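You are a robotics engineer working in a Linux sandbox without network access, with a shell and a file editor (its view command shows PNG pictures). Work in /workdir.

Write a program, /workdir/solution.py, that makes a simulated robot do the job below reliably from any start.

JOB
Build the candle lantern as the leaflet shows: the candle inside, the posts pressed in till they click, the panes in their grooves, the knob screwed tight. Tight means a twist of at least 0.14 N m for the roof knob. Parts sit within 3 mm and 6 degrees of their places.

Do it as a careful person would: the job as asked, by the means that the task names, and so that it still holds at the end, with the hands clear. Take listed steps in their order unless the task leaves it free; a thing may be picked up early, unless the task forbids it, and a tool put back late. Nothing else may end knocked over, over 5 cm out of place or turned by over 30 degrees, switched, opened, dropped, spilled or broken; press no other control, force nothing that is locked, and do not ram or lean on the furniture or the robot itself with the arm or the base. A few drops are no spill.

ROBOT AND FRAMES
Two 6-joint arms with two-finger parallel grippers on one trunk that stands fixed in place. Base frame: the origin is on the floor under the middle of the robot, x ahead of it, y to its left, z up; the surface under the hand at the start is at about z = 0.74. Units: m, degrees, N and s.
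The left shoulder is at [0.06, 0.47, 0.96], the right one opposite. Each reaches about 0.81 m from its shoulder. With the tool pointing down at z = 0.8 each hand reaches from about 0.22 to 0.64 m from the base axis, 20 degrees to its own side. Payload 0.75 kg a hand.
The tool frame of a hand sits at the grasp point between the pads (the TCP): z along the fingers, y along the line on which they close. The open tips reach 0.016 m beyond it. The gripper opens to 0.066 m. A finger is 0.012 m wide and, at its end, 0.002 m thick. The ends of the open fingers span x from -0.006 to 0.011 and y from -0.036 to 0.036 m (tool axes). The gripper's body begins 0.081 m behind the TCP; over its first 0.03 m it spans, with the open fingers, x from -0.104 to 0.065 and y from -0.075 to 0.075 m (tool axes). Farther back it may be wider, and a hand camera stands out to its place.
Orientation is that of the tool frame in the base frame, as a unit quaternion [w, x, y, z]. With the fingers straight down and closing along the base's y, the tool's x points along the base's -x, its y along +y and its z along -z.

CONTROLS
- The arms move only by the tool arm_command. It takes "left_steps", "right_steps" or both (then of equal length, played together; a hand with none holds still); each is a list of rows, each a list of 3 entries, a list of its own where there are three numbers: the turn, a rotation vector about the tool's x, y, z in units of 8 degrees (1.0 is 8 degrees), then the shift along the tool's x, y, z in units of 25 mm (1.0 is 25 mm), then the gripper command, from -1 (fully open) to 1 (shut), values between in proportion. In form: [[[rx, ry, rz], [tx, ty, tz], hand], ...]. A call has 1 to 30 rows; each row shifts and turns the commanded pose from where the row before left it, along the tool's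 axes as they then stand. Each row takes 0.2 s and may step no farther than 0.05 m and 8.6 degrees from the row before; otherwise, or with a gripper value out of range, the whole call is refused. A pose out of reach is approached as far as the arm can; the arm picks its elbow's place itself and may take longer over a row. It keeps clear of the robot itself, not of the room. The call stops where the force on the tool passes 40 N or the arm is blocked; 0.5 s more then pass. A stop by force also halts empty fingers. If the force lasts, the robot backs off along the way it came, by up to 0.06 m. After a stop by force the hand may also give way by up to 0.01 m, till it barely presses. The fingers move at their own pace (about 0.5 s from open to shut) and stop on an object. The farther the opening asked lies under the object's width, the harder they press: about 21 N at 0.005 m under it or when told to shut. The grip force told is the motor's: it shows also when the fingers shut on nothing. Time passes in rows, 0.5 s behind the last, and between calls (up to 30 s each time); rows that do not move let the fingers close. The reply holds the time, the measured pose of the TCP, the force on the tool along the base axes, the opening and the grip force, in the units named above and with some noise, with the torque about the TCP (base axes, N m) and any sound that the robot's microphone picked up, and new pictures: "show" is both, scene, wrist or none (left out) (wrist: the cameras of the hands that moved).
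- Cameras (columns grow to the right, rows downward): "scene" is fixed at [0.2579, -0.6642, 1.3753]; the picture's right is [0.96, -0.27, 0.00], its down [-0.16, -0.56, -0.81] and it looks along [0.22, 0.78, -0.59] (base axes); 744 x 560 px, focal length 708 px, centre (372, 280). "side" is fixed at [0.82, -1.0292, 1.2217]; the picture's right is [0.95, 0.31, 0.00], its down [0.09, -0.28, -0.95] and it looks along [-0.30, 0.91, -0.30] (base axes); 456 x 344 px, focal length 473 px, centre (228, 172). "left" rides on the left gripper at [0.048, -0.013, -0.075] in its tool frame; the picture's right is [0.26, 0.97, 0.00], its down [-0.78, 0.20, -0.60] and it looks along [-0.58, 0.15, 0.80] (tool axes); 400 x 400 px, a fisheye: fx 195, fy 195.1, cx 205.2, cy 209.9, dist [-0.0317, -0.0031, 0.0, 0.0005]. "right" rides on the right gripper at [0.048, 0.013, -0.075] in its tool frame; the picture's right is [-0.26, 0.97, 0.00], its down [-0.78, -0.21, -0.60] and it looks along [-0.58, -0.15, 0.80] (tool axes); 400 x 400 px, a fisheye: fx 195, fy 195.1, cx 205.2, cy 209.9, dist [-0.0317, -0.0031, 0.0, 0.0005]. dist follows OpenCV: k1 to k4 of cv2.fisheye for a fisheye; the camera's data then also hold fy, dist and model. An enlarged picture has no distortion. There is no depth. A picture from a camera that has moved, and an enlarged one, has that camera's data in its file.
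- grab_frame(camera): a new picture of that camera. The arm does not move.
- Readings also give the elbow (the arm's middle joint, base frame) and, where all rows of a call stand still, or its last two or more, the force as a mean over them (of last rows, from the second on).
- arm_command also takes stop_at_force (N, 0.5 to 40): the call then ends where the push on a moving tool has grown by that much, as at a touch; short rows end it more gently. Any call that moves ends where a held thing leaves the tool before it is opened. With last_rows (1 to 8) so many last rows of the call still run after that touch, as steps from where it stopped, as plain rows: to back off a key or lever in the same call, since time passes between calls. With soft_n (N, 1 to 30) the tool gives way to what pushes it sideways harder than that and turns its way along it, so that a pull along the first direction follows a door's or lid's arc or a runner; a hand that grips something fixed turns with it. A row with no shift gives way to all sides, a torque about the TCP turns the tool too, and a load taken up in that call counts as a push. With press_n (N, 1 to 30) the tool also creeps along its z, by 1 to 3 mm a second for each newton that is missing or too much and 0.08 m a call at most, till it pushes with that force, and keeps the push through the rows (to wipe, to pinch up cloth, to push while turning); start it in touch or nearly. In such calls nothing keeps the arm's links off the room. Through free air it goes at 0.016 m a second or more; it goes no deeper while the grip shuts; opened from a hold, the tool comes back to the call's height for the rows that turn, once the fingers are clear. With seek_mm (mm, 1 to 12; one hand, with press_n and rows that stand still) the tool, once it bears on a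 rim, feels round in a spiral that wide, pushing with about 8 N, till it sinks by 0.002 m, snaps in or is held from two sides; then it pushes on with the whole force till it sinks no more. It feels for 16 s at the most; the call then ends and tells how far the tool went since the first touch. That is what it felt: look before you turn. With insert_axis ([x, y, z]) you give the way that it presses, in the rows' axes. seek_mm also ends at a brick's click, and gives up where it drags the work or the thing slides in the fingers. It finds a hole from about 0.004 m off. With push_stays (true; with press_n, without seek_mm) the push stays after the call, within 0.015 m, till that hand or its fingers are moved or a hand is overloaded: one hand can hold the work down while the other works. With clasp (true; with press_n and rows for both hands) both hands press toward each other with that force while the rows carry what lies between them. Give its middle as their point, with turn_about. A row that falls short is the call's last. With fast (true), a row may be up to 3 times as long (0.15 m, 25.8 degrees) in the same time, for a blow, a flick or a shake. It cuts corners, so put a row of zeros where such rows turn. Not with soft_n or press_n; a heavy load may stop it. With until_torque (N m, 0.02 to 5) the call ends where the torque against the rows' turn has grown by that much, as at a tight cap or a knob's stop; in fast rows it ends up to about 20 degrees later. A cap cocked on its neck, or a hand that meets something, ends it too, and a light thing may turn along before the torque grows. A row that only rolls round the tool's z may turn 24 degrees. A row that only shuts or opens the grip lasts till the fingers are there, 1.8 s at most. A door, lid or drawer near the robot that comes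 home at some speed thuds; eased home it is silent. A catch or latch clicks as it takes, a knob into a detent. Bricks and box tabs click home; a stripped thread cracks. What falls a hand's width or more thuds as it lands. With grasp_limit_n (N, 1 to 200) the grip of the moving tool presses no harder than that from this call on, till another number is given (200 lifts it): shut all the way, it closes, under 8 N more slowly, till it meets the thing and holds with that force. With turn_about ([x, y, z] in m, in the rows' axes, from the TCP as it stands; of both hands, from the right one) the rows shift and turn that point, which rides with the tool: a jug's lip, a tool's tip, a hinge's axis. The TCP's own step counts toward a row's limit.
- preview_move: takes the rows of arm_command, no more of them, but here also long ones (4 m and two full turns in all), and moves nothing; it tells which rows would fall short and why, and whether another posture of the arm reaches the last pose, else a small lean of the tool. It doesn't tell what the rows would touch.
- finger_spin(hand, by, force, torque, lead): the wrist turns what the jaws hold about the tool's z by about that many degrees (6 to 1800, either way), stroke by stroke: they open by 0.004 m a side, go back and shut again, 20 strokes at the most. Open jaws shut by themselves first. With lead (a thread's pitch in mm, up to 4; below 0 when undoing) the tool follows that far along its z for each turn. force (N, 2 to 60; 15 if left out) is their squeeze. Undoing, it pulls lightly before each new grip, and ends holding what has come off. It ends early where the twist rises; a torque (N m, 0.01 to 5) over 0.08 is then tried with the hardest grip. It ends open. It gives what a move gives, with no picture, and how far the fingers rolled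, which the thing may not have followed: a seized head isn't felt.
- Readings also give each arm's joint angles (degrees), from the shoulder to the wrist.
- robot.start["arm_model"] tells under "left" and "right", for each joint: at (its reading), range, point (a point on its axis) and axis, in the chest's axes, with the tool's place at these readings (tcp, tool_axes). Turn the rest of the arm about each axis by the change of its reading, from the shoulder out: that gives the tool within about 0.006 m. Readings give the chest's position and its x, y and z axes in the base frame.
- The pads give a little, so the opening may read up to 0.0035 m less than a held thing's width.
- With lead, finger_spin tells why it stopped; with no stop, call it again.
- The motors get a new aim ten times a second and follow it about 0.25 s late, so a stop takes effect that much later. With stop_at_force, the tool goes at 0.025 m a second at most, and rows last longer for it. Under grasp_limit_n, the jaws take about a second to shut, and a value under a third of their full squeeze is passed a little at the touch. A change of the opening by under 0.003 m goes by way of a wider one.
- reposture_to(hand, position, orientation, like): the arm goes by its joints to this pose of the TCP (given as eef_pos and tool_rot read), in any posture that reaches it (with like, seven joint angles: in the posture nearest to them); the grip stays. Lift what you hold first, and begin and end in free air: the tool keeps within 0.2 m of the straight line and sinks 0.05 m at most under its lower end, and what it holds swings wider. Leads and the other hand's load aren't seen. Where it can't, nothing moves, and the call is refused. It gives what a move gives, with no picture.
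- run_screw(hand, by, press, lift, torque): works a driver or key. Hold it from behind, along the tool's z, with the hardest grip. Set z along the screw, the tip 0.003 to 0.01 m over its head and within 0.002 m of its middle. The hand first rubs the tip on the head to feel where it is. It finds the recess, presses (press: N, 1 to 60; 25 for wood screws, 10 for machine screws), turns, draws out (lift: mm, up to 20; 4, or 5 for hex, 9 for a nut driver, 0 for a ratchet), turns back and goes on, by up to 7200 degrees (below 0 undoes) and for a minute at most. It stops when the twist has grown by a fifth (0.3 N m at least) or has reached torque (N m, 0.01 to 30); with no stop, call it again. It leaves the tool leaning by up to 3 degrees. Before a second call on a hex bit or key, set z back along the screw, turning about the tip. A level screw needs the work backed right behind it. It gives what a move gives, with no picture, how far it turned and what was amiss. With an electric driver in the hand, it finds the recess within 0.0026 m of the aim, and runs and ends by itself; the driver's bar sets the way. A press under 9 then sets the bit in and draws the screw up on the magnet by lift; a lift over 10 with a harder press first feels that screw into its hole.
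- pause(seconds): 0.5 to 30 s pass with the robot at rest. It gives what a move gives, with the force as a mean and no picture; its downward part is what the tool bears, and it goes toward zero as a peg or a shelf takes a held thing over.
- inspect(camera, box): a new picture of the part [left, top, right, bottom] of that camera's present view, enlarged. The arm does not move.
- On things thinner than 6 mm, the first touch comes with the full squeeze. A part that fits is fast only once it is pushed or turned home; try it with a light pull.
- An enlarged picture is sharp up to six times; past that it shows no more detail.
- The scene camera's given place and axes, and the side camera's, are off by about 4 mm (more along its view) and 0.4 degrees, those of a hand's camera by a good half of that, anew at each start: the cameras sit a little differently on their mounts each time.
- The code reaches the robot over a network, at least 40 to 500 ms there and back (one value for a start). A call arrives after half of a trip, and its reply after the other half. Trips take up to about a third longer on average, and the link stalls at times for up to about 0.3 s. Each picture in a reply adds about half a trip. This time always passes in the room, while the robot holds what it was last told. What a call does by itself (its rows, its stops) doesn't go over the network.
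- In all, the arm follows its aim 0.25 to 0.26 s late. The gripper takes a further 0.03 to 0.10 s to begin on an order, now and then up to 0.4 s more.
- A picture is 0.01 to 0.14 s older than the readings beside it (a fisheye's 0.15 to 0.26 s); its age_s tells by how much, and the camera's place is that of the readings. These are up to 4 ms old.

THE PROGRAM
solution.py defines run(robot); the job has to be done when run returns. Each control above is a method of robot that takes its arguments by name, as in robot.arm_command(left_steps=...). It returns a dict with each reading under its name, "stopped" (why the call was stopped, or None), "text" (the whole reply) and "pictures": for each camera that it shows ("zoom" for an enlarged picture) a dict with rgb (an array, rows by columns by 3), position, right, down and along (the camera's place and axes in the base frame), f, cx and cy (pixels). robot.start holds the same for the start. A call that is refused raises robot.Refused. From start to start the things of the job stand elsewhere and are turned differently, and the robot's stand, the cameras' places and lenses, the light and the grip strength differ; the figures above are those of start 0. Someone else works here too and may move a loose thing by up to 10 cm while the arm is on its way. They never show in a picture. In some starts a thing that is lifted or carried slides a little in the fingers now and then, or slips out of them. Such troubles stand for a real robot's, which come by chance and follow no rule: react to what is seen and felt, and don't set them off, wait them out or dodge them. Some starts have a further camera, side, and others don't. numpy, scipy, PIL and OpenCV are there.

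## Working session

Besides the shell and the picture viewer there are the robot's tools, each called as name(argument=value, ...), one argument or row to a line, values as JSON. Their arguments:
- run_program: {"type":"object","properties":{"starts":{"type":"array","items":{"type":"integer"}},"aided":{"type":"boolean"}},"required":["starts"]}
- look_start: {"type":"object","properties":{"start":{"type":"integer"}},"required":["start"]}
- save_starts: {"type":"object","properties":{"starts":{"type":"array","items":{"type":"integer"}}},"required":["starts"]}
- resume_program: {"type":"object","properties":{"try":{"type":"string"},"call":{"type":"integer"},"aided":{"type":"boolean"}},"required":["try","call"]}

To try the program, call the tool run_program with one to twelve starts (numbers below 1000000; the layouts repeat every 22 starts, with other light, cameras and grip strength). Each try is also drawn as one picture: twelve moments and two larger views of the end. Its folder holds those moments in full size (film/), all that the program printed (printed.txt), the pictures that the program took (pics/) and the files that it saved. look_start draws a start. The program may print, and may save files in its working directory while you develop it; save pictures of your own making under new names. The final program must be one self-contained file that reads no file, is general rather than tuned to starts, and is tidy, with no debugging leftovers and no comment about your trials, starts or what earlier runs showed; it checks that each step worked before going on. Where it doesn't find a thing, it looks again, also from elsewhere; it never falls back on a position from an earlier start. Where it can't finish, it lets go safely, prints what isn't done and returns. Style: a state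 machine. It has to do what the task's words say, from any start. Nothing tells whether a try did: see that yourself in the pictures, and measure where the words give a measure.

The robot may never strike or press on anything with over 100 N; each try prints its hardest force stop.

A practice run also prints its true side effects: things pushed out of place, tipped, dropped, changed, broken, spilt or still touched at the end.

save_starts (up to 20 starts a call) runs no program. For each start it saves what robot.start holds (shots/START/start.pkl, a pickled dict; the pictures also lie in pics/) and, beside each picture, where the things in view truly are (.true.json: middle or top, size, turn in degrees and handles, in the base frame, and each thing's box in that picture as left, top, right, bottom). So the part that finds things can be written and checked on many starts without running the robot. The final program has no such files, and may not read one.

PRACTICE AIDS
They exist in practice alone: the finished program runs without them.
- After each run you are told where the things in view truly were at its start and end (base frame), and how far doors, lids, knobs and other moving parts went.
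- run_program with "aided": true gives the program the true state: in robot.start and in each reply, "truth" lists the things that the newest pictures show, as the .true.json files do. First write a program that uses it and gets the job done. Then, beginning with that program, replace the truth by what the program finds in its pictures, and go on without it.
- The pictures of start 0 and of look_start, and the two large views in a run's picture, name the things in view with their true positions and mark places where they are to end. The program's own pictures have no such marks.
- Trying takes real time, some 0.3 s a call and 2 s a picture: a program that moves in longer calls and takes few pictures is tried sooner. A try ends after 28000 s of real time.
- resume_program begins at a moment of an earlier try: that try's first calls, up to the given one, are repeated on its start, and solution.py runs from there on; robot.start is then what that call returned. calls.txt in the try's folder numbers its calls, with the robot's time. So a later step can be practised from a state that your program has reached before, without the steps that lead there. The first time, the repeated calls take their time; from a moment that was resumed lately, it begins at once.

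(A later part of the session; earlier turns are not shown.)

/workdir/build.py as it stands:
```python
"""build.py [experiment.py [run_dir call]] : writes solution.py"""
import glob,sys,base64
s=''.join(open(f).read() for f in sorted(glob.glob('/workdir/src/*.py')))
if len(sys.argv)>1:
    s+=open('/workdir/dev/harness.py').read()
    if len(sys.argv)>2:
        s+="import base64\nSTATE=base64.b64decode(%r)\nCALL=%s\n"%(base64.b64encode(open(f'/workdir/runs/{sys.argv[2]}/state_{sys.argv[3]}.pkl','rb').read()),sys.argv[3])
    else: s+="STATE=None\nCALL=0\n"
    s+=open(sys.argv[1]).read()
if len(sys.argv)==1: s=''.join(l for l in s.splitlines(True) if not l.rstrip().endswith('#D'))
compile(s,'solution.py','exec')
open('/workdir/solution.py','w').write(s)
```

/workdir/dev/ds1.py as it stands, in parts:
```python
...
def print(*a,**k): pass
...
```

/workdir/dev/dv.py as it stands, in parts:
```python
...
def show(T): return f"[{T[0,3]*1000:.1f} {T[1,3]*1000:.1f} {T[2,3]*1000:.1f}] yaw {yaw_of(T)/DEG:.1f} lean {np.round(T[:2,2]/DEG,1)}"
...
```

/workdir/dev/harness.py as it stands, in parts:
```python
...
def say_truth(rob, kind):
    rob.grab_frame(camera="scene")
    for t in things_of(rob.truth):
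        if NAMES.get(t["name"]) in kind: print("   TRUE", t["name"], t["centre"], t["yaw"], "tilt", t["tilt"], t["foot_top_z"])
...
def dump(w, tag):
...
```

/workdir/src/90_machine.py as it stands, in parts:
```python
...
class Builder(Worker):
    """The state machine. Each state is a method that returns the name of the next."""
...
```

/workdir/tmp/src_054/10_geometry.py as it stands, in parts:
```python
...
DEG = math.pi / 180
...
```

```bash
cd /workdir; cat > dev/z2.py <<'EOF'
def RESUME(w): return "recover"
_decide = Builder.decide
_fs = find_stance
_n = [0]
def find_stance(views, world, thing):
    _n[0] += 1
    pickle.dump(([dict(rgb=v.rgb, f=v.f, centre=v.centre, dist=v.dist, T=v.T) for v in views], thing.T), open(f"close_{_n[0]}.pkl", "wb"))
    _fs(views, world, thing)
    say_truth(W[0].robot, [thing.kind]); print("  found", thing.shape.tilt / DEG, show(thing.T))
W = []
def decide(self):
    W[:] = [self]
    if self.seats[1].part or _n[0] > 7: return None
    return _decide(self)
Builder.decide = decide
EOF
python3 build.py dev/z2.py 053_start266 78
```

```text
(no output)
```

resume_program(
  try="053_start266",
  call=78,
  aided=true,
)

```text
start 266: the program ran to its end; ended at 463 s after 130 calls; force stops 0; side effects: none; picture: runs/057_start266/film.png
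truly, at the start (base frame, m): lantern base middle [0.442, 0.034, 0.752], turned 68.0 degrees; candle socket middle [0.299, -0.071, 0.748], turned 113.0 degrees; red pillar candle middle [0.295, -0.246, 0.771], turned -87.0 degrees; amber glass pane middle [0.532, 0.209, 0.796], turned -76.0 degrees; amber glass pane middle [0.574, 0.219, 0.796], turned -76.0 degrees; amber glass pane middle [0.613, 0.228, 0.796], turned -76.0 degrees; amber glass pane middle [0.649, 0.237, 0.796], turned -76.0 degrees; top frame middle [0.464, -0.138, 0.746], turned -1.0 degrees; lantern roof middle [0.615, -0.168, 0.772], turned -163.0 degrees; lantern post middle [0.3, 0.224, 0.809], turned -65.0 degrees; lantern post middle [0.325, 0.169, 0.809], turned -65.0 degrees; lantern post middle [0.355, 0.249, 0.809], turned -65.0 degrees; lantern post middle [0.38, 0.195, 0.809], turned -65.0 degrees; roof knob middle [0.645, 0.032, 0.751], turned -47.0 degrees; post rack middle [0.34, 0.209, 0.75], turned -65.0 degrees; pane rack middle [0.592, 0.223, 0.752], turned -76.0 degrees
truly, at the end (base frame, m): lantern base middle [0.38, 0.066, 0.752], turned 98.0 degrees; candle socket middle [0.38, 0.066, 0.768], turned -60.0 degrees; red pillar candle middle [0.38, 0.066, 0.794], turned -4.0 degrees; amber glass pane middle [0.532, 0.209, 0.796], turned -76.0 degrees; amber glass pane middle [0.574, 0.219, 0.796], turned -76.0 degrees; amber glass pane middle [0.613, 0.228, 0.796], turned -76.0 degrees; amber glass pane middle [0.649, 0.237, 0.796], turned -76.0 degrees; top frame middle [0.464, -0.138, 0.746], turned -1.0 degrees; lantern roof middle [0.615, -0.168, 0.772], turned -163.0 degrees; lantern post middle [0.3, 0.224, 0.809], turned -65.0 degrees; lantern post middle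 [0.325, 0.169, 0.809], turned -65.0 degrees; lantern post middle [0.355, 0.249, 0.809], turned -65.0 degrees; lantern post middle [0.38, 0.195, 0.809], turned -65.0 degrees; roof knob middle [0.645, 0.032, 0.751], turned -47.0 degrees; post rack middle [0.34, 0.209, 0.75], turned -65.0 degrees; pane rack middle [0.592, 0.223, 0.752], turned -76.0 degrees
END filled 2 calls 208 t 462.9 cpu 19
```

```bash
cd /workdir; d=$(ls -td runs/* | head -1); echo $d; grep -v "settle\|other \|review" $d/log.txt | cut -c1-170 | head -120
```

```text
runs/057_start266
== state 78 recover t=225.3 cpu=0
  !!TRUTH socket d=86 dz=-67 tilt=180 at [0.346, -0.064, 0.748]
  search socket 0.76/0.34 [346.5 -64.4 740.1] yaw -0.0 lean [-0.  0.]
  search socket 0.77/0.40 [346.3 -64.3 740.3] yaw -144.0 lean [-0.  0.]
  seek socket 0.14 434 [ 3.24 -0.08 -6.97] [-1.78  9.92 -1.11]
  seek socket 0.34 422 [-0.64 -1.23 -9.12] [-7.34  4.78  0.06]
  find socket [(0.76, None), (0.77, None), (0.14, None), (0.42, 'base')]
== state 98 decide t=266.5 cpu=13
  !!TRUTH socket d=0 dz=0 tilt=180 at [0.346, -0.064, 0.748]
-- examine #99 t=266.5
  stance 0 (1.41, -144)
  stance 180 (1.71, -148)
  stance 90 (0.6, 173)
  mark 0 27 0.12
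  mark 0 25 0.06
  mark 180 0 0.0
  mark 180 0 0.0
   TRUE candle socket [0.346, -0.064, 0.748] -105.0 tilt 180 [0.74, 0.756]
  found 180.0 [346.0 -64.3 740.0] yaw -147.6 lean [0. 0.]
-- fetch #106 t=286.2
  plan socket table 0.39 right [336.9 -70.1 756.0] yaw 32.4 lean [31.1 19.7] -> [326.4 -104.7 774.2] yaw -75.3 lean [-11.1  42.5]
  track socket 0.86 0.72 90 [-0.52 -0.18 -0.09] [ 0.   -0.01  3.72]
  pinch socket miss [ 0.8 -2.4 -3.6] opening 45.1
  hold 0.88 0.68 66 [-0.28  0.11 -0.24] [-0.07 -0.    0.06] 45.1
-- carry #115 t=303.6
-- align #117 t=312.7
  hold 0.84 0.66 65 [-3.7  -0.1   0.15] [-0.02  0.08  0.02] 44.8
   slid? 0.94 0.66 [-4.24 -0.47  2.8 ] [ 0.   -2.24  0.01]
-- insert #119 t=314.8
  lower 0.0 push 4: [ 0.76 -0.26 -0.13] [ 0.12 -0.37 -0.23] [-4.7 -4.6  9.3] 44.8
-- release #120 t=317.4
== state 123 decide t=322.1 cpu=15
  !!TRUTH socket d=2 dz=-8 tilt=90 at [0.326, -0.096, 0.763]
-- examine #124 t=322.1
  stance 0 (0.57, 105)
  stance 180 (0.54, 105)
  stance 90 (1.52, 105)
  mark 90 0 0.0
  mark 90 0 0.0
  mark 90 0 0.0
  mark 90 12 0.06
   TRUE candle socket [0.326, -0.096, 0.763] -165.0 tilt 90 [0.732, 0.794]
  found 90.0 [325.7 -95.9 740.0] yaw 105.0 lean [0. 0.]
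-- fetch #131 t=331.6
  plan socket table 0.73 right [322.7 -84.6 775.4] yaw 105.0 lean [  7.4 -27.7] -> [327.0 -86.2 765.4] yaw 106.1 lean [-12.2  42.2]
  track socket 0.94 0.67 131 [-0.22 -0.1  -0.07] [ 0.    0.   -0.34]
  pinch socket miss [-0.  -0.3  1.6] opening 44.9
  hold 0.96 0.73 114 [0.36 0.45 0.82] [-0.01  0.06 -0.01] 44.9
-- carry #140 t=346.7
-- align #141 t=353.1
  hold 0.87 0.71 118 [1.63 0.3  0.56] [-0.04  0.27  0.05] 44.9
-- insert #145 t=357.9
  lower 0.0 push 4: [-1.45 -0.21 -0.76] [-0.14  0.01 -0.1 ] [-3.1 -2.2  5.3] 44.9
-- release #146 t=360.5
== state 149 decide t=365.1 cpu=16
-- examine #150 t=365.1
  stance 0 (1.73, 108)
  stance 180 (1.64, 109)
  stance 90 (0.79, 31)
  mark 0 28 0.77
  mark 0 28 0.69
  mark 180 0 0.0
  mark 180 0 0.0
   TRUE candle socket [0.324, -0.077, 0.748] -104.0 tilt 0 [0.74, 0.756]
  found 0.0 [323.7 -77.4 740.0] yaw 108.2 lean [0. 0.]
== state 157 decide t=375.3 cpu=17
-- fetch #158 t=375.3
  plan socket seat 0.73 right [319.6 -78.0 764.8] yaw 8.2 lean [19.4  2.8] -> [377.5 62.6 784.8] yaw 58.2 lean [10.3 16.6]
  track socket 0.84 0.68 146 [ 0.33  0.19 -0.06] [-0.    0.    6.15]
  pinch socket miss [-0.4  0.4 -0.6] opening 45.1
  hold 0.84 0.69 130 [-0.8  -0.16  0.32] [ 0.07 -0.18 -0.02] 45.1
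   slid? 0.87 0.7 [-1.21 -0.12  1.51] [ 0.04 -0.44 -0.02]
-- carry #165 t=390.2
-- align #166 t=395.6
  track base 0.97 0.7 153 [-0.52  0.39  0.12] [-0.    0.01 -0.13]
  hold 0.9 0.77 130 [0.06 0.04 0.23] [ 0.07 -0.12 -0.03] 45.1
  track base 0.98 0.74 163 [0.33 0.2  0.23] [-0.    0.01 -0.01]
  hold 0.89 0.74 130 [-0.1   0.32  0.31] [-0.03 -0.05  0.01] 45.1
  aligned 0.04 [-0.16 -2.05 -1.73] off [ 0.62 -1.96 11.73] [-0.23  0.03 -0.21]
-- insert #175 t=406.2
  lower 0.0 push None: [0.28 0.76 1.48] [0.05 0.02 0.18] [-2.9 -6.4 -1.2] 45.1
  lower 0.0 push 6: [ 0.03 -0.01 -0.41] [-0.2   0.07  0.19] [2.1 4.  8.5] 45.1
-- release #177 t=410.4
  track base 0.98 0.73 189 [-0.25 -0.1   0.21] [-0.    0.   -0.05]
  seated 0.98 117 [0.09 0.15 0.52] [-0.71  0.39 -0.  ] match 0.8
== state 181 decide t=415.6 cpu=18
-- fetch #182 t=415.6
  plan candle seat 0.72 right [294.5 -245.9 778.9] yaw -29.5 lean [17.1 -9.7] -> [378.8 65.0 801.9] yaw 58.0 lean [10.4 16.6]
  track candle 0.89 0.73 163 [ 1.2  -0.39 -0.06] [-0.01 -0.01  3.97]
  pinch candle miss [-0.  -0.1 -1.5] opening 37.3
  hold 0.95 0.69 133 [-0.26 -0.63 -0.83] [-0.06 -0.39  0.02] 37.3
-- carry #190 t=430.6
-- align #192 t=442.4
  track base 0.97 0.7 227 [0.33 0.37 0.07] [-0.   -0.    0.04]
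  hold 0.88 0.66 134 [-0.17  0.24  1.08] [ 0.07 -0.9  -0.03] 37.3
  track base 0.97 0.71 220 [-0.63 -0.75  0.15] [-0.02  0.   -0.27]
  hold 0.86 0.67 134 [-0.09  0.02  1.02] [ 0.07 -0.75 -0.03] 37.3
  aligned 0.78 [0.11 0.03 0.33] off [ 0.03  0.11 18.67] [ 0.02 -0.04 -0.07]
-- insert #201 t=452.7
  lower 0.0 push None: [-0.18  0.98  1.15] [0.13 0.2  0.05] [-1.7 -3.3 -1.3] 37.3
  lower 0.0 push 6: [ 0.84 -0.62  0.85] [-0.19 -0.16  0.08] [-5.2 -7.9  7.4] 37.3
-- release #203 t=457.5
  track base 0.95 0.68 255 [-0.12  0.65 -0.18] [0.02 0.01 0.2 ]
  seated 0.82 132 [ 0.12 -0.29  0.38] [0.12 0.02 0.  ] match 0.67
== state 207 decide t=462.9 cpu=19
END filled 2 calls 208 t 462.9 cpu 19
```

```bash
cd /workdir; python3 build.py; python3 dev/unused.py; awk 'length>120' solution.py | head; grep -n "#D\|dev_\|open(\|pickle\|truth" solution.py | head; wc -l solution.py; head -20 solution.py; python3 -c "
import solution; print('ok')"; cp solution.py tmp/solution_058.py
```

```text
def __len__
2506 solution.py
"""Builds the candle lantern: socket, candle, posts, panes, frame, roof and knob, in that order.

Things are found by fitting models of their edges to the pictures. A survey of the table also measures how far the
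arms and cameras lie from their readings. The state machine (Builder) then takes one part after the other, checks
each by eye and by feel, and after any trouble looks again and decides anew.
"""

import copy
import itertools
import math

import cv2
import numpy as np
from scipy.spatial import ConvexHull, cKDTree
from scipy.spatial.transform import Rotation

MM = 0.001
DEG = math.pi / 180
UP = np.array([0.0, 0.0, 1.0])
TABLE = 0.74
ok
```

run_program(
  starts=[289,290,291,292,293,294,295,296,297,298,299,300],
)

```text
start 289: the program ran to its end; ended at 1128 s after 575 calls; force stops 0; side effects: none; picture: runs/058_start289/film.png
truly, at the start (base frame, m): lantern base middle [0.49, 0.087, 0.752], turned -96.0 degrees; candle socket middle [0.306, 0.026, 0.748], turned -148.0 degrees; red pillar candle middle [0.324, -0.076, 0.771], turned 53.0 degrees; amber glass pane middle [0.48, 0.233, 0.796], turned -82.0 degrees; amber glass pane middle [0.522, 0.238, 0.796], turned -82.0 degrees; amber glass pane middle [0.562, 0.243, 0.796], turned -82.0 degrees; amber glass pane middle [0.599, 0.248, 0.796], turned -82.0 degrees; top frame middle [0.445, -0.108, 0.746], turned -105.0 degrees; lantern roof middle [0.593, -0.096, 0.772], turned -86.0 degrees; lantern post middle [0.31, 0.228, 0.809], turned -99.0 degrees; lantern post middle [0.301, 0.169, 0.809], turned -99.0 degrees; lantern post middle [0.37, 0.219, 0.809], turned -99.0 degrees; lantern post middle [0.36, 0.16, 0.809], turned -99.0 degrees; roof knob middle [0.598, 0.023, 0.751], turned -2.0 degrees; post rack middle [0.335, 0.194, 0.75], turned -99.0 degrees; pane rack middle [0.541, 0.241, 0.752], turned -82.0 degrees
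truly, at the end (base frame, m): lantern base middle [0.351, 0.053, 0.752], turned -97.0 degrees; candle socket middle [0.351, 0.053, 0.768], turned -151.0 degrees; red pillar candle middle [0.35, 0.053, 0.794], turned 69.0 degrees; amber glass pane middle [0.345, 0.01, 0.814], turned -7.0 degrees; amber glass pane middle [0.394, 0.048, 0.814], turned -97.0 degrees; amber glass pane middle [0.307, 0.059, 0.814], turned -97.0 degrees; amber glass pane middle [0.357, 0.096, 0.814], turned -7.0 degrees; top frame middle [0.35, 0.054, 0.872], turned -97.0 degrees; lantern roof middle [0.35, 0.055, 0.903], turned -97.0 degrees; lantern post middle [0.389, 0.004, 0.814], turned 173.0 degrees; lantern post middle [0.302, 0.015, 0.814], turned 173.0 degrees; lantern post middle [0.4, 0.092, 0.814], turned -97.0 degrees; lantern post middle [0.313, 0.102, 0.814], turned 173.0 degrees; roof knob middle [0.35, 0.055, 0.938], turned 119.0 degrees; blue t-shirt middle [0.528, -0.75, 0.742], its own corners (two of the hem, then the upper outer ends) [[0.297, -0.917, 0.742], [0.297, -0.584, 0.742], [0.643, -0.498, 0.743], [0.643, -1.002, 0.743]], the middle of its top edge [0.731, -0.75, 0.742], 100% lying open; post rack middle [0.332, 0.196, 0.75], turned -100.0 degrees
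The lantern is built.

start 290: the program ran to its end; ended at 1203 s after 557 calls; force stops 0; side effects: none; picture: runs/058_start290/film.png
truly, at the start (base frame, m): lantern base middle [0.364, 0.06, 0.752], turned -180.0 degrees; candle socket middle [0.506, -0.01, 0.748], turned -16.0 degrees; red pillar candle middle [0.335, -0.086, 0.771], turned 21.0 degrees; amber glass pane middle [0.477, 0.213, 0.796], turned -94.0 degrees; amber glass pane middle [0.519, 0.21, 0.796], turned -94.0 degrees; amber glass pane middle [0.559, 0.207, 0.796], turned -94.0 degrees; amber glass pane middle [0.596, 0.205, 0.796], turned -94.0 degrees; top frame middle [0.444, -0.13, 0.746], turned 4.0 degrees; lantern roof middle [0.591, -0.169, 0.772], turned -87.0 degrees; lantern post middle [0.345, 0.225, 0.809], turned -90.0 degrees; lantern post middle [0.345, 0.165, 0.809], turned -90.0 degrees; lantern post middle [0.405, 0.225, 0.809], turned -90.0 degrees; lantern post middle [0.405, 0.165, 0.809], turned -90.0 degrees; roof knob middle [0.619, 0.105, 0.751], turned -24.0 degrees; post rack middle [0.375, 0.195, 0.75], turned -90.0 degrees; pane rack middle [0.538, 0.209, 0.752], turned -94.0 degrees
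truly, at the end (base frame, m): lantern base middle [0.364, 0.06, 0.752], turned -180.0 degrees; candle socket middle [0.364, 0.06, 0.768], turned -57.0 degrees; red pillar candle middle [0.364, 0.06, 0.794], turned 77.0 degrees; amber glass pane middle [0.364, 0.016, 0.814], turned 0.0 degrees; amber glass pane middle [0.408, 0.06, 0.814], turned -90.0 degrees; amber glass pane middle [0.32, 0.06, 0.814], turned -90.0 degrees; amber glass pane middle [0.363, 0.105, 0.814], turned 0.0 degrees; top frame middle [0.363, 0.061, 0.872], turned 90.0 degrees; lantern roof middle [0.363, 0.062, 0.903], turned -90.0 degrees; lantern post middle [0.408, 0.016, 0.814], turned -180.0 degrees; lantern post middle [0.32, 0.016, 0.814], turned -90.0 degrees; lantern post middle [0.408, 0.104, 0.814], turned -180.0 degrees; lantern post middle [0.32, 0.104, 0.814], turned -180.0 degrees; roof knob middle [0.363, 0.062, 0.938], turned 90.0 degrees; post rack middle [0.369, 0.2, 0.75], turned -89.0 degrees; blue t-shirt middle [0.529, -0.8, 0.742], its own corners (two of the hem, then the upper outer ends) [[0.297, -0.966, 0.742], [0.297, -0.633, 0.742], [0.643, -0.547, 0.743], [0.644, -1.052, 0.743]], the middle of its top edge [0.731, -0.8, 0.742], 100% lying open
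The lantern is built.

start 291: the program ran to its end; ended at 1195 s after 611 calls; force stops 1, the hardest at 40 N; side effects: none; picture: runs/058_start291/film.png
truly, at the start (base frame, m): lantern base middle [0.505, 0.039, 0.752], turned -151.0 degrees; candle socket middle [0.314, 0.103, 0.748], turned 56.0 degrees; red pillar candle middle [0.34, -0.104, 0.771], turned 91.0 degrees; amber glass pane middle [0.502, 0.232, 0.796], turned -104.0 degrees; amber glass pane middle [0.543, 0.221, 0.796], turned -104.0 degrees; amber glass pane middle [0.582, 0.211, 0.796], turned -104.0 degrees; amber glass pane middle [0.618, 0.202, 0.796], turned -104.0 degrees; top frame middle [0.445, -0.162, 0.746], turned -100.0 degrees; lantern roof middle [0.599, -0.193, 0.772], turned -86.0 degrees; lantern post middle [0.301, 0.251, 0.809], turned -98.0 degrees; lantern post middle [0.293, 0.192, 0.809], turned -98.0 degrees; lantern post middle [0.361, 0.243, 0.809], turned -98.0 degrees; lantern post middle [0.353, 0.184, 0.809], turned -98.0 degrees; roof knob middle [0.355, -0.025, 0.751], turned 180.0 degrees; post rack middle [0.327, 0.217, 0.75], turned -98.0 degrees; pane rack middle [0.561, 0.216, 0.752], turned -104.0 degrees
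truly, at the end (base frame, m): lantern base middle [0.446, 0.092, 0.752], turned -120.0 degrees; candle socket middle [0.446, 0.092, 0.768], turned 0.0 degrees; red pillar candle middle [0.445, 0.092, 0.794], turned 69.0 degrees; amber glass pane middle [0.424, 0.053, 0.814], turned -30.0 degrees; amber glass pane middle [0.468, 0.131, 0.814], turned -30.0 degrees; amber glass pane middle [0.408, 0.114, 0.814], turned -120.0 degrees; amber glass pane middle [0.485, 0.071, 0.814], turned -120.0 degrees; top frame middle [0.446, 0.093, 0.872], turned -120.0 degrees; lantern roof middle [0.445, 0.093, 0.903], turned -121.0 degrees; lantern post middle [0.462, 0.032, 0.814], turned -120.0 degrees; lantern post middle [0.506, 0.109, 0.814], turned -119.0 degrees; lantern post middle [0.386, 0.076, 0.814], turned -120.0 degrees; lantern post middle [0.429, 0.152, 0.814], turned -120.0 degrees; roof knob middle [0.445, 0.093, 0.938], turned 32.0 degrees; post rack middle [0.324, 0.219, 0.75], turned -97.0 degrees; blue t-shirt middle [0.528, -0.8, 0.742], its own corners (two of the hem, then the upper outer ends) [[0.297, -0.967, 0.742], [0.297, -0.634, 0.742], [0.643, -0.548, 0.743], [0.643, -1.052, 0.743]], the middle of its top edge [0.731, -0.8, 0.742], 100% lying open
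drag: the left arm stopped in row 3 (left hand): the held thing left the tool; the commanded pose is now the measured one
fetch: the left arm stopped in row 3 (left hand): the force on the tool passed its limit at 40 N (the readings are from after the stop); the commanded pose is now the measured one
The lantern is built.

start 292: the program ran to its end; ended at 1258 s after 639 calls; force stops 0; side effects: none; picture: runs/058_start292/film.png
truly, at the start (base frame, m): lantern base middle [0.494, 0.035, 0.752], turned -107.0 degrees; candle socket middle [0.35, 0.016, 0.748], turned 13.0 degrees; red pillar candle middle [0.328, -0.055, 0.771], turned 171.0 degrees; amber glass pane middle [0.534, 0.21, 0.796], turned -97.0 degrees; amber glass pane middle [0.577, 0.205, 0.796], turned -97.0 degrees; amber glass pane middle [0.617, 0.2, 0.796], turned -97.0 degrees; amber glass pane middle [0.653, 0.196, 0.796], turned -97.0 degrees; top frame middle [0.448, -0.139, 0.746], turned -81.0 degrees; lantern roof middle [0.595, -0.132, 0.772], turned -94.0 degrees; lantern post middle [0.296, 0.173, 0.809], turned -87.0 degrees; lantern post middle [0.299, 0.113, 0.809], turned -87.0 degrees; lantern post middle [0.356, 0.176, 0.809], turned -87.0 degrees; lantern post middle [0.359, 0.116, 0.809], turned -87.0 degrees; roof knob middle [0.572, -0.235, 0.751], turned -74.0 degrees; post rack middle [0.327, 0.145, 0.75], turned -87.0 degrees; pane rack middle [0.595, 0.203, 0.752], turned -97.0 degrees
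truly, at the end (base frame, m): lantern base middle [0.431, 0.092, 0.752], turned -106.0 degrees; candle socket middle [0.432, 0.092, 0.768], turned 21.0 degrees; red pillar candle middle [0.432, 0.091, 0.794], turned -105.0 degrees; amber glass pane middle [0.474, 0.08, 0.814], turned -106.0 degrees; amber glass pane middle [0.419, 0.05, 0.814], turned -15.0 degrees; amber glass pane middle [0.443, 0.135, 0.814], turned -16.0 degrees; amber glass pane middle [0.389, 0.104, 0.814], turned -106.0 degrees; top frame middle [0.431, 0.093, 0.872], turned -106.0 degrees; lantern roof middle [0.431, 0.093, 0.903], turned -17.0 degrees; lantern post middle [0.462, 0.038, 0.814], turned -16.0 degrees; lantern post middle [0.377, 0.062, 0.814], turned -16.0 degrees; lantern post middle [0.486, 0.123, 0.814], turned -106.0 degrees; lantern post middle [0.401, 0.146, 0.814], turned -16.0 degrees; roof knob middle [0.431, 0.093, 0.938], turned -169.0 degrees; blue t-shirt middle [0.529, -0.8, 0.742], its own corners (two of the hem, then the upper outer ends) [[0.297, -0.966, 0.742], [0.297, -0.633, 0.742], [0.643, -0.547, 0.743], [0.644, -1.052, 0.743]], the middle of its top edge [0.731, -0.8, 0.742], 100% lying open; post rack middle [0.299, 0.159, 0.75], turned -93.0 degrees
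fetch: the hand does not get to the pane
The lantern is built.

start 293: the program ran to its end; ended at 1393 s after 648 calls; force stops 0; side effects: none; picture: runs/058_start293/film.png
truly, at the start (base frame, m): lantern base middle [0.405, -0.007, 0.752], turned 4.0 degrees; candle socket middle [0.285, -0.063, 0.748], turned 171.0 degrees; red pillar candle middle [0.309, -0.195, 0.771], turned 155.0 degrees; amber glass pane middle [0.536, 0.175, 0.796], turned -92.0 degrees; amber glass pane middle [0.579, 0.174, 0.796], turned -92.0 degrees; amber glass pane middle [0.619, 0.173, 0.796], turned -92.0 degrees; amber glass pane middle [0.656, 0.172, 0.796], turned -92.0 degrees; top frame middle [0.447, -0.195, 0.746], turned -175.0 degrees; lantern roof middle [0.606, -0.075, 0.772], turned 71.0 degrees; lantern post middle [0.353, 0.205, 0.809], turned -125.0 degrees; lantern post middle [0.319, 0.156, 0.809], turned -125.0 degrees; lantern post middle [0.402, 0.171, 0.809], turned -125.0 degrees; lantern post middle [0.368, 0.121, 0.809], turned -125.0 degrees; roof knob middle [0.61, 0.077, 0.751], turned -123.0 degrees; post rack middle [0.36, 0.163, 0.75], turned -125.0 degrees; pane rack middle [0.597, 0.174, 0.752], turned -92.0 degrees
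truly, at the end (base frame, m): lantern base middle [0.328, -0.01, 0.752], turned -14.0 degrees; candle socket middle [0.328, -0.01, 0.768], turned 101.0 degrees; red pillar candle middle [0.328, -0.01, 0.794], turned 166.0 degrees; amber glass pane middle [0.318, -0.053, 0.814], turned -14.0 degrees; amber glass pane middle [0.371, -0.021, 0.814], turned -104.0 degrees; amber glass pane middle [0.285, 0.0, 0.814], turned -104.0 degrees; amber glass pane middle [0.339, 0.032, 0.814], turned -14.0 degrees; top frame middle [0.327, -0.011, 0.872], turned -104.0 degrees; lantern roof middle [0.327, -0.011, 0.903], turned 76.0 degrees; lantern post middle [0.36, -0.064, 0.814], turned -104.0 degrees; lantern post middle [0.275, -0.043, 0.814], turned 166.0 degrees; lantern post middle [0.381, 0.022, 0.814], turned -104.0 degrees; lantern post middle [0.296, 0.043, 0.814], turned 166.0 degrees; roof knob middle [0.327, -0.011, 0.938], turned 12.0 degrees; blue t-shirt middle [0.528, -0.8, 0.742], its own corners (two of the hem, then the upper outer ends) [[0.297, -0.967, 0.742], [0.297, -0.634, 0.742], [0.643, -0.548, 0.743], [0.643, -1.052, 0.743]], the middle of its top edge [0.731, -0.8, 0.742], 100% lying open; post rack middle [0.359, 0.164, 0.75], turned -124.0 degrees
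The lantern is built.

start 294: the program ran to its end; ended at 1162 s after 572 calls; force stops 0; side effects: none; picture: runs/058_start294/film.png
truly, at the start (base frame, m): lantern base middle [0.406, 0.058, 0.752], turned 178.0 degrees; candle socket middle [0.326, -0.138, 0.748], turned -61.0 degrees; red pillar candle middle [0.586, -0.006, 0.771], turned -123.0 degrees; amber glass pane middle [0.495, 0.258, 0.796], turned -106.0 degrees; amber glass pane middle [0.536, 0.246, 0.796], turned -106.0 degrees; amber glass pane middle [0.575, 0.235, 0.796], turned -106.0 degrees; amber glass pane middle [0.61, 0.225, 0.796], turned -106.0 degrees; top frame middle [0.459, -0.186, 0.746], turned -114.0 degrees; lantern roof middle [0.61, -0.152, 0.772], turned -89.0 degrees; lantern post middle [0.32, 0.235, 0.809], turned -75.0 degrees; lantern post middle [0.335, 0.177, 0.809], turned -75.0 degrees; lantern post middle [0.378, 0.25, 0.809], turned -75.0 degrees; lantern post middle [0.393, 0.192, 0.809], turned -75.0 degrees; roof knob middle [0.459, -0.071, 0.751], turned -95.0 degrees; post rack middle [0.357, 0.213, 0.75], turned -75.0 degrees; pane rack middle [0.554, 0.241, 0.752], turned -106.0 degrees
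truly, at the end (base frame, m): lantern base middle [0.406, 0.059, 0.752], turned 178.0 degrees; candle socket middle [0.406, 0.059, 0.768], turned -121.0 degrees; red pillar candle middle [0.406, 0.06, 0.794], turned -150.0 degrees; amber glass pane middle [0.404, 0.015, 0.814], turned -2.0 degrees; amber glass pane middle [0.449, 0.057, 0.814], turned -93.0 degrees; amber glass pane middle [0.361, 0.061, 0.814], turned -92.0 degrees; amber glass pane middle [0.408, 0.102, 0.814], turned -3.0 degrees; top frame middle [0.405, 0.059, 0.872], turned 178.0 degrees; lantern roof middle [0.404, 0.06, 0.903], turned -92.0 degrees; lantern post middle [0.448, 0.013, 0.814], turned 178.0 degrees; lantern post middle [0.451, 0.101, 0.814], turned -2.0 degrees; lantern post middle [0.36, 0.016, 0.814], turned -93.0 degrees; lantern post middle [0.363, 0.104, 0.814], turned -93.0 degrees; roof knob middle [0.404, 0.06, 0.938], turned -177.0 degrees; post rack middle [0.356, 0.215, 0.75], turned -76.0 degrees; blue t-shirt middle [0.528, -0.8, 0.742], its own corners (two of the hem, then the upper outer ends) [[0.297, -0.967, 0.742], [0.297, -0.634, 0.742], [0.643, -0.548, 0.743], [0.643, -1.052, 0.743]], the middle of its top edge [0.731, -0.8, 0.742], 100% lying open
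The lantern is built.

start 295: the program ran to its end; ended at 1166 s after 625 calls; force stops 0; side effects: none; picture: runs/058_start295/film.png
truly, at the start (base frame, m): lantern base middle [0.559, 0.034, 0.752], turned -102.0 degrees; candle socket middle [0.405, 0.002, 0.748], turned -180.0 degrees; red pillar candle middle [0.36, 0.232, 0.771], turned 172.0 degrees; amber glass pane middle [0.502, 0.212, 0.796], turned -93.0 degrees; amber glass pane middle [0.545, 0.21, 0.796], turned -93.0 degrees; amber glass pane middle [0.585, 0.208, 0.796], turned -93.0 degrees; amber glass pane middle [0.622, 0.205, 0.796], turned -93.0 degrees; top frame middle [0.477, -0.181, 0.746], turned -88.0 degrees; lantern roof middle [0.61, -0.164, 0.772], turned 91.0 degrees; lantern post middle [0.38, 0.149, 0.809], turned -93.0 degrees; lantern post middle [0.377, 0.089, 0.809], turned -93.0 degrees; lantern post middle [0.44, 0.146, 0.809], turned -93.0 degrees; lantern post middle [0.437, 0.086, 0.809], turned -93.0 degrees; roof knob middle [0.357, -0.204, 0.751], turned 133.0 degrees; post rack middle [0.408, 0.117, 0.75], turned -93.0 degrees; pane rack middle [0.563, 0.209, 0.752], turned -93.0 degrees
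truly, at the end (base frame, m): lantern base middle [0.327, -0.002, 0.752], turned -102.0 degrees; candle socket middle [0.328, -0.002, 0.768], turned -53.0 degrees; red pillar candle middle [0.327, -0.002, 0.794], turned -147.0 degrees; amber glass pane middle [0.318, -0.044, 0.814], turned -12.0 degrees; amber glass pane middle [0.371, -0.011, 0.814], turned -102.0 degrees; amber glass pane middle [0.284, 0.008, 0.814], turned -102.0 degrees; amber glass pane middle [0.336, 0.042, 0.814], turned -12.0 degrees; top frame middle [0.327, -0.003, 0.872], turned -12.0 degrees; lantern roof middle [0.326, -0.003, 0.903], turned 77.0 degrees; lantern post middle [0.361, -0.054, 0.814], turned -102.0 degrees; lantern post middle [0.379, 0.032, 0.814], turned -12.0 degrees; lantern post middle [0.275, -0.036, 0.814], turned 168.0 degrees; lantern post middle [0.293, 0.05, 0.814], turned -102.0 degrees; roof knob middle [0.326, -0.003, 0.938], turned -49.0 degrees; blue t-shirt middle [0.528, -0.8, 0.742], its own corners (two of the hem, then the upper outer ends) [[0.297, -0.967, 0.742], [0.297, -0.634, 0.742], [0.643, -0.548, 0.743], [0.643, -1.052, 0.743]], the middle of its top edge [0.731, -0.8, 0.742], 100% lying open; folded blue t-shirt middle [0.462, -0.395, 0.771], turned -89.0 degrees
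The lantern is built.

start 296: the program ran to its end; ended at 1273 s after 609 calls; force stops 0; side effects: none; picture: runs/058_start296/film.png
truly, at the start (base frame, m): lantern base middle [0.573, 0.035, 0.752], turned 176.0 degrees; candle socket middle [0.429, 0.078, 0.748], turned 54.0 degrees; red pillar candle middle [0.353, 0.055, 0.771], turned 30.0 degrees; amber glass pane middle [0.513, 0.257, 0.796], turned -109.0 degrees; amber glass pane middle [0.554, 0.243, 0.796], turned -109.0 degrees; amber glass pane middle [0.591, 0.23, 0.796], turned -109.0 degrees; amber glass pane middle [0.627, 0.218, 0.796], turned -109.0 degrees; top frame middle [0.346, -0.083, 0.746], turned -77.0 degrees; lantern roof middle [0.605, -0.116, 0.772], turned -93.0 degrees; lantern post middle [0.303, 0.226, 0.809], turned -87.0 degrees; lantern post middle [0.306, 0.166, 0.809], turned -87.0 degrees; lantern post middle [0.363, 0.229, 0.809], turned -87.0 degrees; lantern post middle [0.366, 0.169, 0.809], turned -87.0 degrees; roof knob middle [0.331, -0.24, 0.751], turned -142.0 degrees; post rack middle [0.334, 0.198, 0.75], turned -87.0 degrees; pane rack middle [0.571, 0.237, 0.752], turned -109.0 degrees
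truly, at the end (base frame, m): lantern base middle [0.398, 0.081, 0.752], turned -170.0 degrees; candle socket middle [0.398, 0.081, 0.768], turned 33.0 degrees; red pillar candle middle [0.398, 0.081, 0.794], turned 36.0 degrees; amber glass pane middle [0.406, 0.038, 0.814], turned 10.0 degrees; amber glass pane middle [0.442, 0.088, 0.814], turned -80.0 degrees; amber glass pane middle [0.355, 0.074, 0.814], turned -80.0 degrees; amber glass pane middle [0.391, 0.124, 0.814], turned 10.0 degrees; top frame middle [0.398, 0.082, 0.872], turned 10.0 degrees; lantern roof middle [0.397, 0.082, 0.903], turned -81.0 degrees; lantern post middle [0.449, 0.046, 0.814], turned -170.0 degrees; lantern post middle [0.362, 0.03, 0.814], turned -170.0 degrees; lantern post middle [0.434, 0.132, 0.814], turned -170.0 degrees; lantern post middle [0.347, 0.117, 0.814], turned -170.0 degrees; roof knob middle [0.397, 0.082, 0.938], turned -62.0 degrees; post rack middle [0.337, 0.229, 0.75], turned -93.0 degrees; blue t-shirt middle [0.528, -0.8, 0.742], its own corners (two of the hem, then the upper outer ends) [[0.297, -0.967, 0.742], [0.297, -0.634, 0.742], [0.643, -0.548, 0.743], [0.643, -1.052, 0.743]], the middle of its top edge [0.731, -0.8, 0.742], 100% lying open
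The lantern is built.

start 297: the program ran to its end; ended at 1241 s after 589 calls; force stops 0; side effects: none; picture: runs/058_start297/film.png
truly, at the start (base frame, m): lantern base middle [0.497, 0.036, 0.752], turned 17.0 degrees; candle socket middle [0.289, 0.06, 0.748], turned -154.0 degrees; red pillar candle middle [0.343, -0.07, 0.771], turned -114.0 degrees; amber glass pane middle [0.475, 0.251, 0.796], turned -109.0 degrees; amber glass pane middle [0.515, 0.237, 0.796], turned -109.0 degrees; amber glass pane middle [0.553, 0.224, 0.796], turned -109.0 degrees; amber glass pane middle [0.588, 0.212, 0.796], turned -109.0 degrees; top frame middle [0.445, -0.157, 0.746], turned -86.0 degrees; lantern roof middle [0.585, -0.137, 0.772], turned -86.0 degrees; lantern post middle [0.32, 0.267, 0.809], turned -109.0 degrees; lantern post middle [0.301, 0.211, 0.809], turned -109.0 degrees; lantern post middle [0.377, 0.248, 0.809], turned -109.0 degrees; lantern post middle [0.357, 0.191, 0.809], turned -109.0 degrees; roof knob middle [0.621, 0.056, 0.751], turned 113.0 degrees; post rack middle [0.339, 0.229, 0.75], turned -109.0 degrees; pane rack middle [0.533, 0.231, 0.752], turned -109.0 degrees
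truly, at the end (base frame, m): lantern base middle [0.404, 0.079, 0.752], turned 16.0 degrees; candle socket middle [0.404, 0.078, 0.768], turned -150.0 degrees; red pillar candle middle [0.404, 0.078, 0.794], turned -76.0 degrees; amber glass pane middle [0.416, 0.037, 0.814], turned 16.0 degrees; amber glass pane middle [0.447, 0.091, 0.814], turned -74.0 degrees; amber glass pane middle [0.362, 0.067, 0.814], turned -74.0 degrees; amber glass pane middle [0.393, 0.12, 0.814], turned 16.0 degrees; top frame middle [0.404, 0.079, 0.872], turned -164.0 degrees; lantern roof middle [0.404, 0.08, 0.903], turned -74.0 degrees; lantern post middle [0.459, 0.049, 0.814], turned -164.0 degrees; lantern post middle [0.374, 0.024, 0.814], turned -164.0 degrees; lantern post middle [0.434, 0.133, 0.814], turned -164.0 degrees; lantern post middle [0.35, 0.109, 0.814], turned -164.0 degrees; roof knob middle [0.404, 0.08, 0.938], turned -130.0 degrees; post rack middle [0.334, 0.233, 0.75], turned -109.0 degrees; blue t-shirt middle [0.529, -0.8, 0.742], its own corners (two of the hem, then the upper outer ends) [[0.297, -0.966, 0.742], [0.297, -0.633, 0.742], [0.643, -0.547, 0.743], [0.644, -1.052, 0.743]], the middle of its top edge [0.731, -0.8, 0.742], 100% lying open
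fetch: the pane rack is not where it was
The lantern is built.

start 298: the program ran to its end; ended at 1222 s after 564 calls; force stops 0; side effects: none; picture: runs/058_start298/film.png
truly, at the start (base frame, m): lantern base middle [0.502, 0.026, 0.752], turned -136.0 degrees; candle socket middle [0.316, -0.088, 0.748], turned 98.0 degrees; red pillar candle middle [0.339, -0.019, 0.771], turned -60.0 degrees; amber glass pane middle [0.469, 0.241, 0.796], turned -97.0 degrees; amber glass pane middle [0.511, 0.236, 0.796], turned -97.0 degrees; amber glass pane middle [0.551, 0.232, 0.796], turned -97.0 degrees; amber glass pane middle [0.588, 0.227, 0.796], turned -97.0 degrees; top frame middle [0.391, -0.199, 0.746], turned 81.0 degrees; lantern roof middle [0.589, -0.167, 0.772], turned -88.0 degrees; lantern post middle [0.322, 0.239, 0.809], turned -72.0 degrees; lantern post middle [0.34, 0.182, 0.809], turned -72.0 degrees; lantern post middle [0.379, 0.257, 0.809], turned -72.0 degrees; lantern post middle [0.398, 0.2, 0.809], turned -72.0 degrees; roof knob middle [0.631, 0.109, 0.751], turned 47.0 degrees; post rack middle [0.36, 0.22, 0.75], turned -72.0 degrees; pane rack middle [0.53, 0.234, 0.752], turned -97.0 degrees
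truly, at the end (base frame, m): lantern base middle [0.412, 0.091, 0.752], turned -167.0 degrees; candle socket middle [0.412, 0.091, 0.768], turned 19.0 degrees; red pillar candle middle [0.412, 0.09, 0.794], turned -41.0 degrees; amber glass pane middle [0.422, 0.048, 0.814], turned 13.0 degrees; amber glass pane middle [0.455, 0.101, 0.814], turned -77.0 degrees; amber glass pane middle [0.37, 0.081, 0.814], turned -77.0 degrees; amber glass pane middle [0.402, 0.134, 0.814], turned 13.0 degrees; top frame middle [0.412, 0.091, 0.872], turned -168.0 degrees; lantern roof middle [0.411, 0.091, 0.903], turned -78.0 degrees; lantern post middle [0.465, 0.058, 0.814], turned -77.0 degrees; lantern post middle [0.445, 0.144, 0.814], turned -77.0 degrees; lantern post middle [0.379, 0.038, 0.814], turned -77.0 degrees; lantern post middle [0.359, 0.124, 0.814], turned -77.0 degrees; roof knob middle [0.411, 0.091, 0.938], turned 146.0 degrees; post rack middle [0.357, 0.222, 0.75], turned -72.0 degrees; blue t-shirt middle [0.529, -0.8, 0.742], its own corners (two of the hem, then the upper outer ends) [[0.297, -0.966, 0.742], [0.297, -0.633, 0.742], [0.643, -0.547, 0.743], [0.644, -1.052, 0.743]], the middle of its top edge [0.731, -0.8, 0.742], 100% lying open
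The lantern is built.

start 299: the program ran to its end; ended at 1067 s after 575 calls; force stops 0; side effects: none; picture: runs/058_start299/film.png
truly, at the start (base frame, m): lantern base middle [0.526, 0.1, 0.752], turned 8.0 degrees; candle socket middle [0.289, -0.032, 0.748], turned -90.0 degrees; red pillar candle middle [0.299, -0.135, 0.771], turned -65.0 degrees; amber glass pane middle [0.436, 0.263, 0.796], turned -86.0 degrees; amber glass pane middle [0.479, 0.266, 0.796], turned -86.0 degrees; amber glass pane middle [0.519, 0.269, 0.796], turned -86.0 degrees; amber glass pane middle [0.556, 0.272, 0.796], turned -86.0 degrees; top frame middle [0.401, -0.107, 0.746], turned -93.0 degrees; lantern roof middle [0.574, -0.124, 0.772], turned -79.0 degrees; lantern post middle [0.303, 0.257, 0.809], turned -90.0 degrees; lantern post middle [0.304, 0.197, 0.809], turned -90.0 degrees; lantern post middle [0.363, 0.257, 0.809], turned -90.0 degrees; lantern post middle [0.364, 0.197, 0.809], turned -90.0 degrees; roof knob middle [0.405, 0.093, 0.751], turned 65.0 degrees; pane rack middle [0.498, 0.268, 0.752], turned -86.0 degrees; post rack middle [0.333, 0.227, 0.75], turned -90.0 degrees
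truly, at the end (base frame, m): lantern base middle [0.404, 0.083, 0.752], turned 10.0 degrees; candle socket middle [0.404, 0.084, 0.768], turned -42.0 degrees; red pillar candle middle [0.405, 0.085, 0.794], turned -134.0 degrees; amber glass pane middle [0.411, 0.04, 0.814], turned 10.0 degrees; amber glass pane middle [0.447, 0.091, 0.814], turned -80.0 degrees; amber glass pane middle [0.361, 0.075, 0.814], turned -80.0 degrees; amber glass pane middle [0.397, 0.126, 0.814], turned 10.0 degrees; top frame middle [0.403, 0.084, 0.872], turned 10.0 degrees; lantern roof middle [0.403, 0.084, 0.903], turned -80.0 degrees; lantern post middle [0.455, 0.048, 0.814], turned -170.0 degrees; lantern post middle [0.368, 0.032, 0.814], turned -80.0 degrees; lantern post middle [0.44, 0.134, 0.814], turned -170.0 degrees; lantern post middle [0.353, 0.119, 0.814], turned -170.0 degrees; roof knob middle [0.403, 0.084, 0.938], turned -28.0 degrees; blue t-shirt middle [0.478, -0.75, 0.742], its own corners (two of the hem, then the upper outer ends) [[0.247, -0.917, 0.742], [0.247, -0.584, 0.742], [0.593, -0.498, 0.743], [0.593, -1.002, 0.743]], the middle of its top edge [0.681, -0.75, 0.742], 100% lying open; post rack middle [0.332, 0.228, 0.75], turned -90.0 degrees
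The lantern is built.

start 300: the program ran to its end; ended at 1305 s after 566 calls; force stops 0; side effects: none; picture: runs/058_start300/film.png
truly, at the start (base frame, m): lantern base middle [0.484, 0.031, 0.752], turned -77.0 degrees; candle socket middle [0.296, -0.21, 0.748], turned -68.0 degrees; red pillar candle middle [0.326, 0.07, 0.771], turned -125.0 degrees; amber glass pane middle [0.527, 0.183, 0.796], turned -78.0 degrees; amber glass pane middle [0.569, 0.192, 0.796], turned -78.0 degrees; amber glass pane middle [0.608, 0.2, 0.796], turned -78.0 degrees; amber glass pane middle [0.644, 0.208, 0.796], turned -78.0 degrees; top frame middle [0.439, -0.159, 0.746], turned -96.0 degrees; lantern roof middle [0.601, -0.168, 0.772], turned 175.0 degrees; lantern post middle [0.342, 0.221, 0.809], turned -54.0 degrees; lantern post middle [0.377, 0.172, 0.809], turned -54.0 degrees; lantern post middle [0.39, 0.256, 0.809], turned -54.0 degrees; lantern post middle [0.425, 0.207, 0.809], turned -54.0 degrees; roof knob middle [0.662, 0.094, 0.751], turned -39.0 degrees; post rack middle [0.384, 0.214, 0.75], turned -54.0 degrees; pane rack middle [0.587, 0.196, 0.752], turned -78.0 degrees
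truly, at the end (base frame, m): lantern base middle [0.344, 0.041, 0.752], turned -92.0 degrees; candle socket middle [0.345, 0.041, 0.768], turned -159.0 degrees; red pillar candle middle [0.345, 0.042, 0.794], turned -164.0 degrees; amber glass pane middle [0.343, -0.003, 0.814], turned -2.0 degrees; amber glass pane middle [0.388, 0.04, 0.814], turned -92.0 degrees; amber glass pane middle [0.301, 0.042, 0.814], turned -92.0 degrees; amber glass pane middle [0.345, 0.085, 0.814], turned -2.0 degrees; top frame middle [0.345, 0.041, 0.872], turned -92.0 degrees; lantern roof middle [0.345, 0.041, 0.903], turned 177.0 degrees; lantern post middle [0.387, -0.004, 0.814], turned -92.0 degrees; lantern post middle [0.389, 0.084, 0.814], turned -2.0 degrees; lantern post middle [0.299, -0.002, 0.814], turned -92.0 degrees; lantern post middle [0.301, 0.086, 0.814], turned -92.0 degrees; roof knob middle [0.345, 0.041, 0.938], turned 26.0 degrees; post rack middle [0.38, 0.218, 0.75], turned -54.0 degrees; blue t-shirt middle [0.528, -0.8, 0.742], its own corners (two of the hem, then the upper outer ends) [[0.297, -0.967, 0.742], [0.297, -0.634, 0.742], [0.643, -0.548, 0.743], [0.643, -1.052, 0.743]], the middle of its top edge [0.731, -0.8, 0.742], 100% lying open
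The lantern is built.
```

```bash
cd /workdir; cmp solution.py tmp/solution_058.py && echo same; ls runs/058_start291; head -3 runs/058_start291/calls.txt; tail -25 runs/058_start291/calls.txt | cut -c1-200; cat runs/058_start291/printed.txt; ls runs/058_start291/pics | head -80 | tr '\n' ' '
```

```text
same
calls.txt
film
film.png
pics
printed.txt
solution.py
1 0.1 s grab_frame
2 0.2 s inspect
3 3.3 s arm_command
587 1139.6 s arm_command
588 1141.0 s arm_command
589 1143.2 s arm_command
590 1148.7 s arm_command
591 1148.8 s grab_frame
592 1148.9 s inspect
593 1153.0 s arm_command
594 1153.1 s grab_frame
595 1157.7 s arm_command
596 1157.7 s grab_frame
597 1161.2 s arm_command
598 1161.3 s grab_frame
599 1166.2 s arm_command
600 1172.6 s arm_command
601 1172.7 s grab_frame
602 1176.9 s arm_command
603 1177.0 s grab_frame
604 1180.3 s arm_command
605 1180.4 s grab_frame
606 1182.4 s arm_command
607 1183.4 s arm_command
608 1184.8 s arm_command
609 1187.2 s arm_command
610 1191.2 s arm_command
611 1195.0 s arm_command
drag: the left arm stopped in row 3 (left hand): the held thing left the tool; the commanded pose is now the measured one
fetch: the left arm stopped in row 3 (left hand): the force on the tool passed its limit at 40 N (the readings are from after the stop); the commanded pose is now the measured one
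The lantern is built.
000_left.json 000_left.png 000_right.json 000_right.png 000_scene.json 000_scene.png 000_side.json 000_side.png 001_scene.json 001_scene.png 002_zoom.json 002_zoom.png 007_scene.json 007_scene.png 008_zoom.json 008_zoom.png 011_right.json 011_right.png 013_right.json 013_right.png 016_right.json 016_right.png 018_right.json 018_right.png 021_right.json 021_right.png 024_right.json 024_right.png 027_right.json 027_right.png 031_right.json 031_right.png 037_right.json 037_right.png 042_left.json 042_left.png 045_left.json 045_left.png 047_left.json 047_left.png 050_left.json 050_left.png 052_left.json 052_left.png 055_left.json 055_left.png 057_left.json 057_left.png 060_left.json 060_left.png 064_left.json 064_left.png 068_left.json 068_left.png 093_scene.json 093_scene.png 094_zoom.json 094_zoom.png 096_left.json 096_left.png 098_left.json 098_left.png 101_left.json 101_left.png 104_right.json 104_right.png 107_right.json 107_right.png 109_right.json 109_right.png 114_left.json 114_left.png 131_left.json 131_left.png 133_left.json 133_left.png 140_left.json 140_left.png 142_left.json 142_left.png 
```

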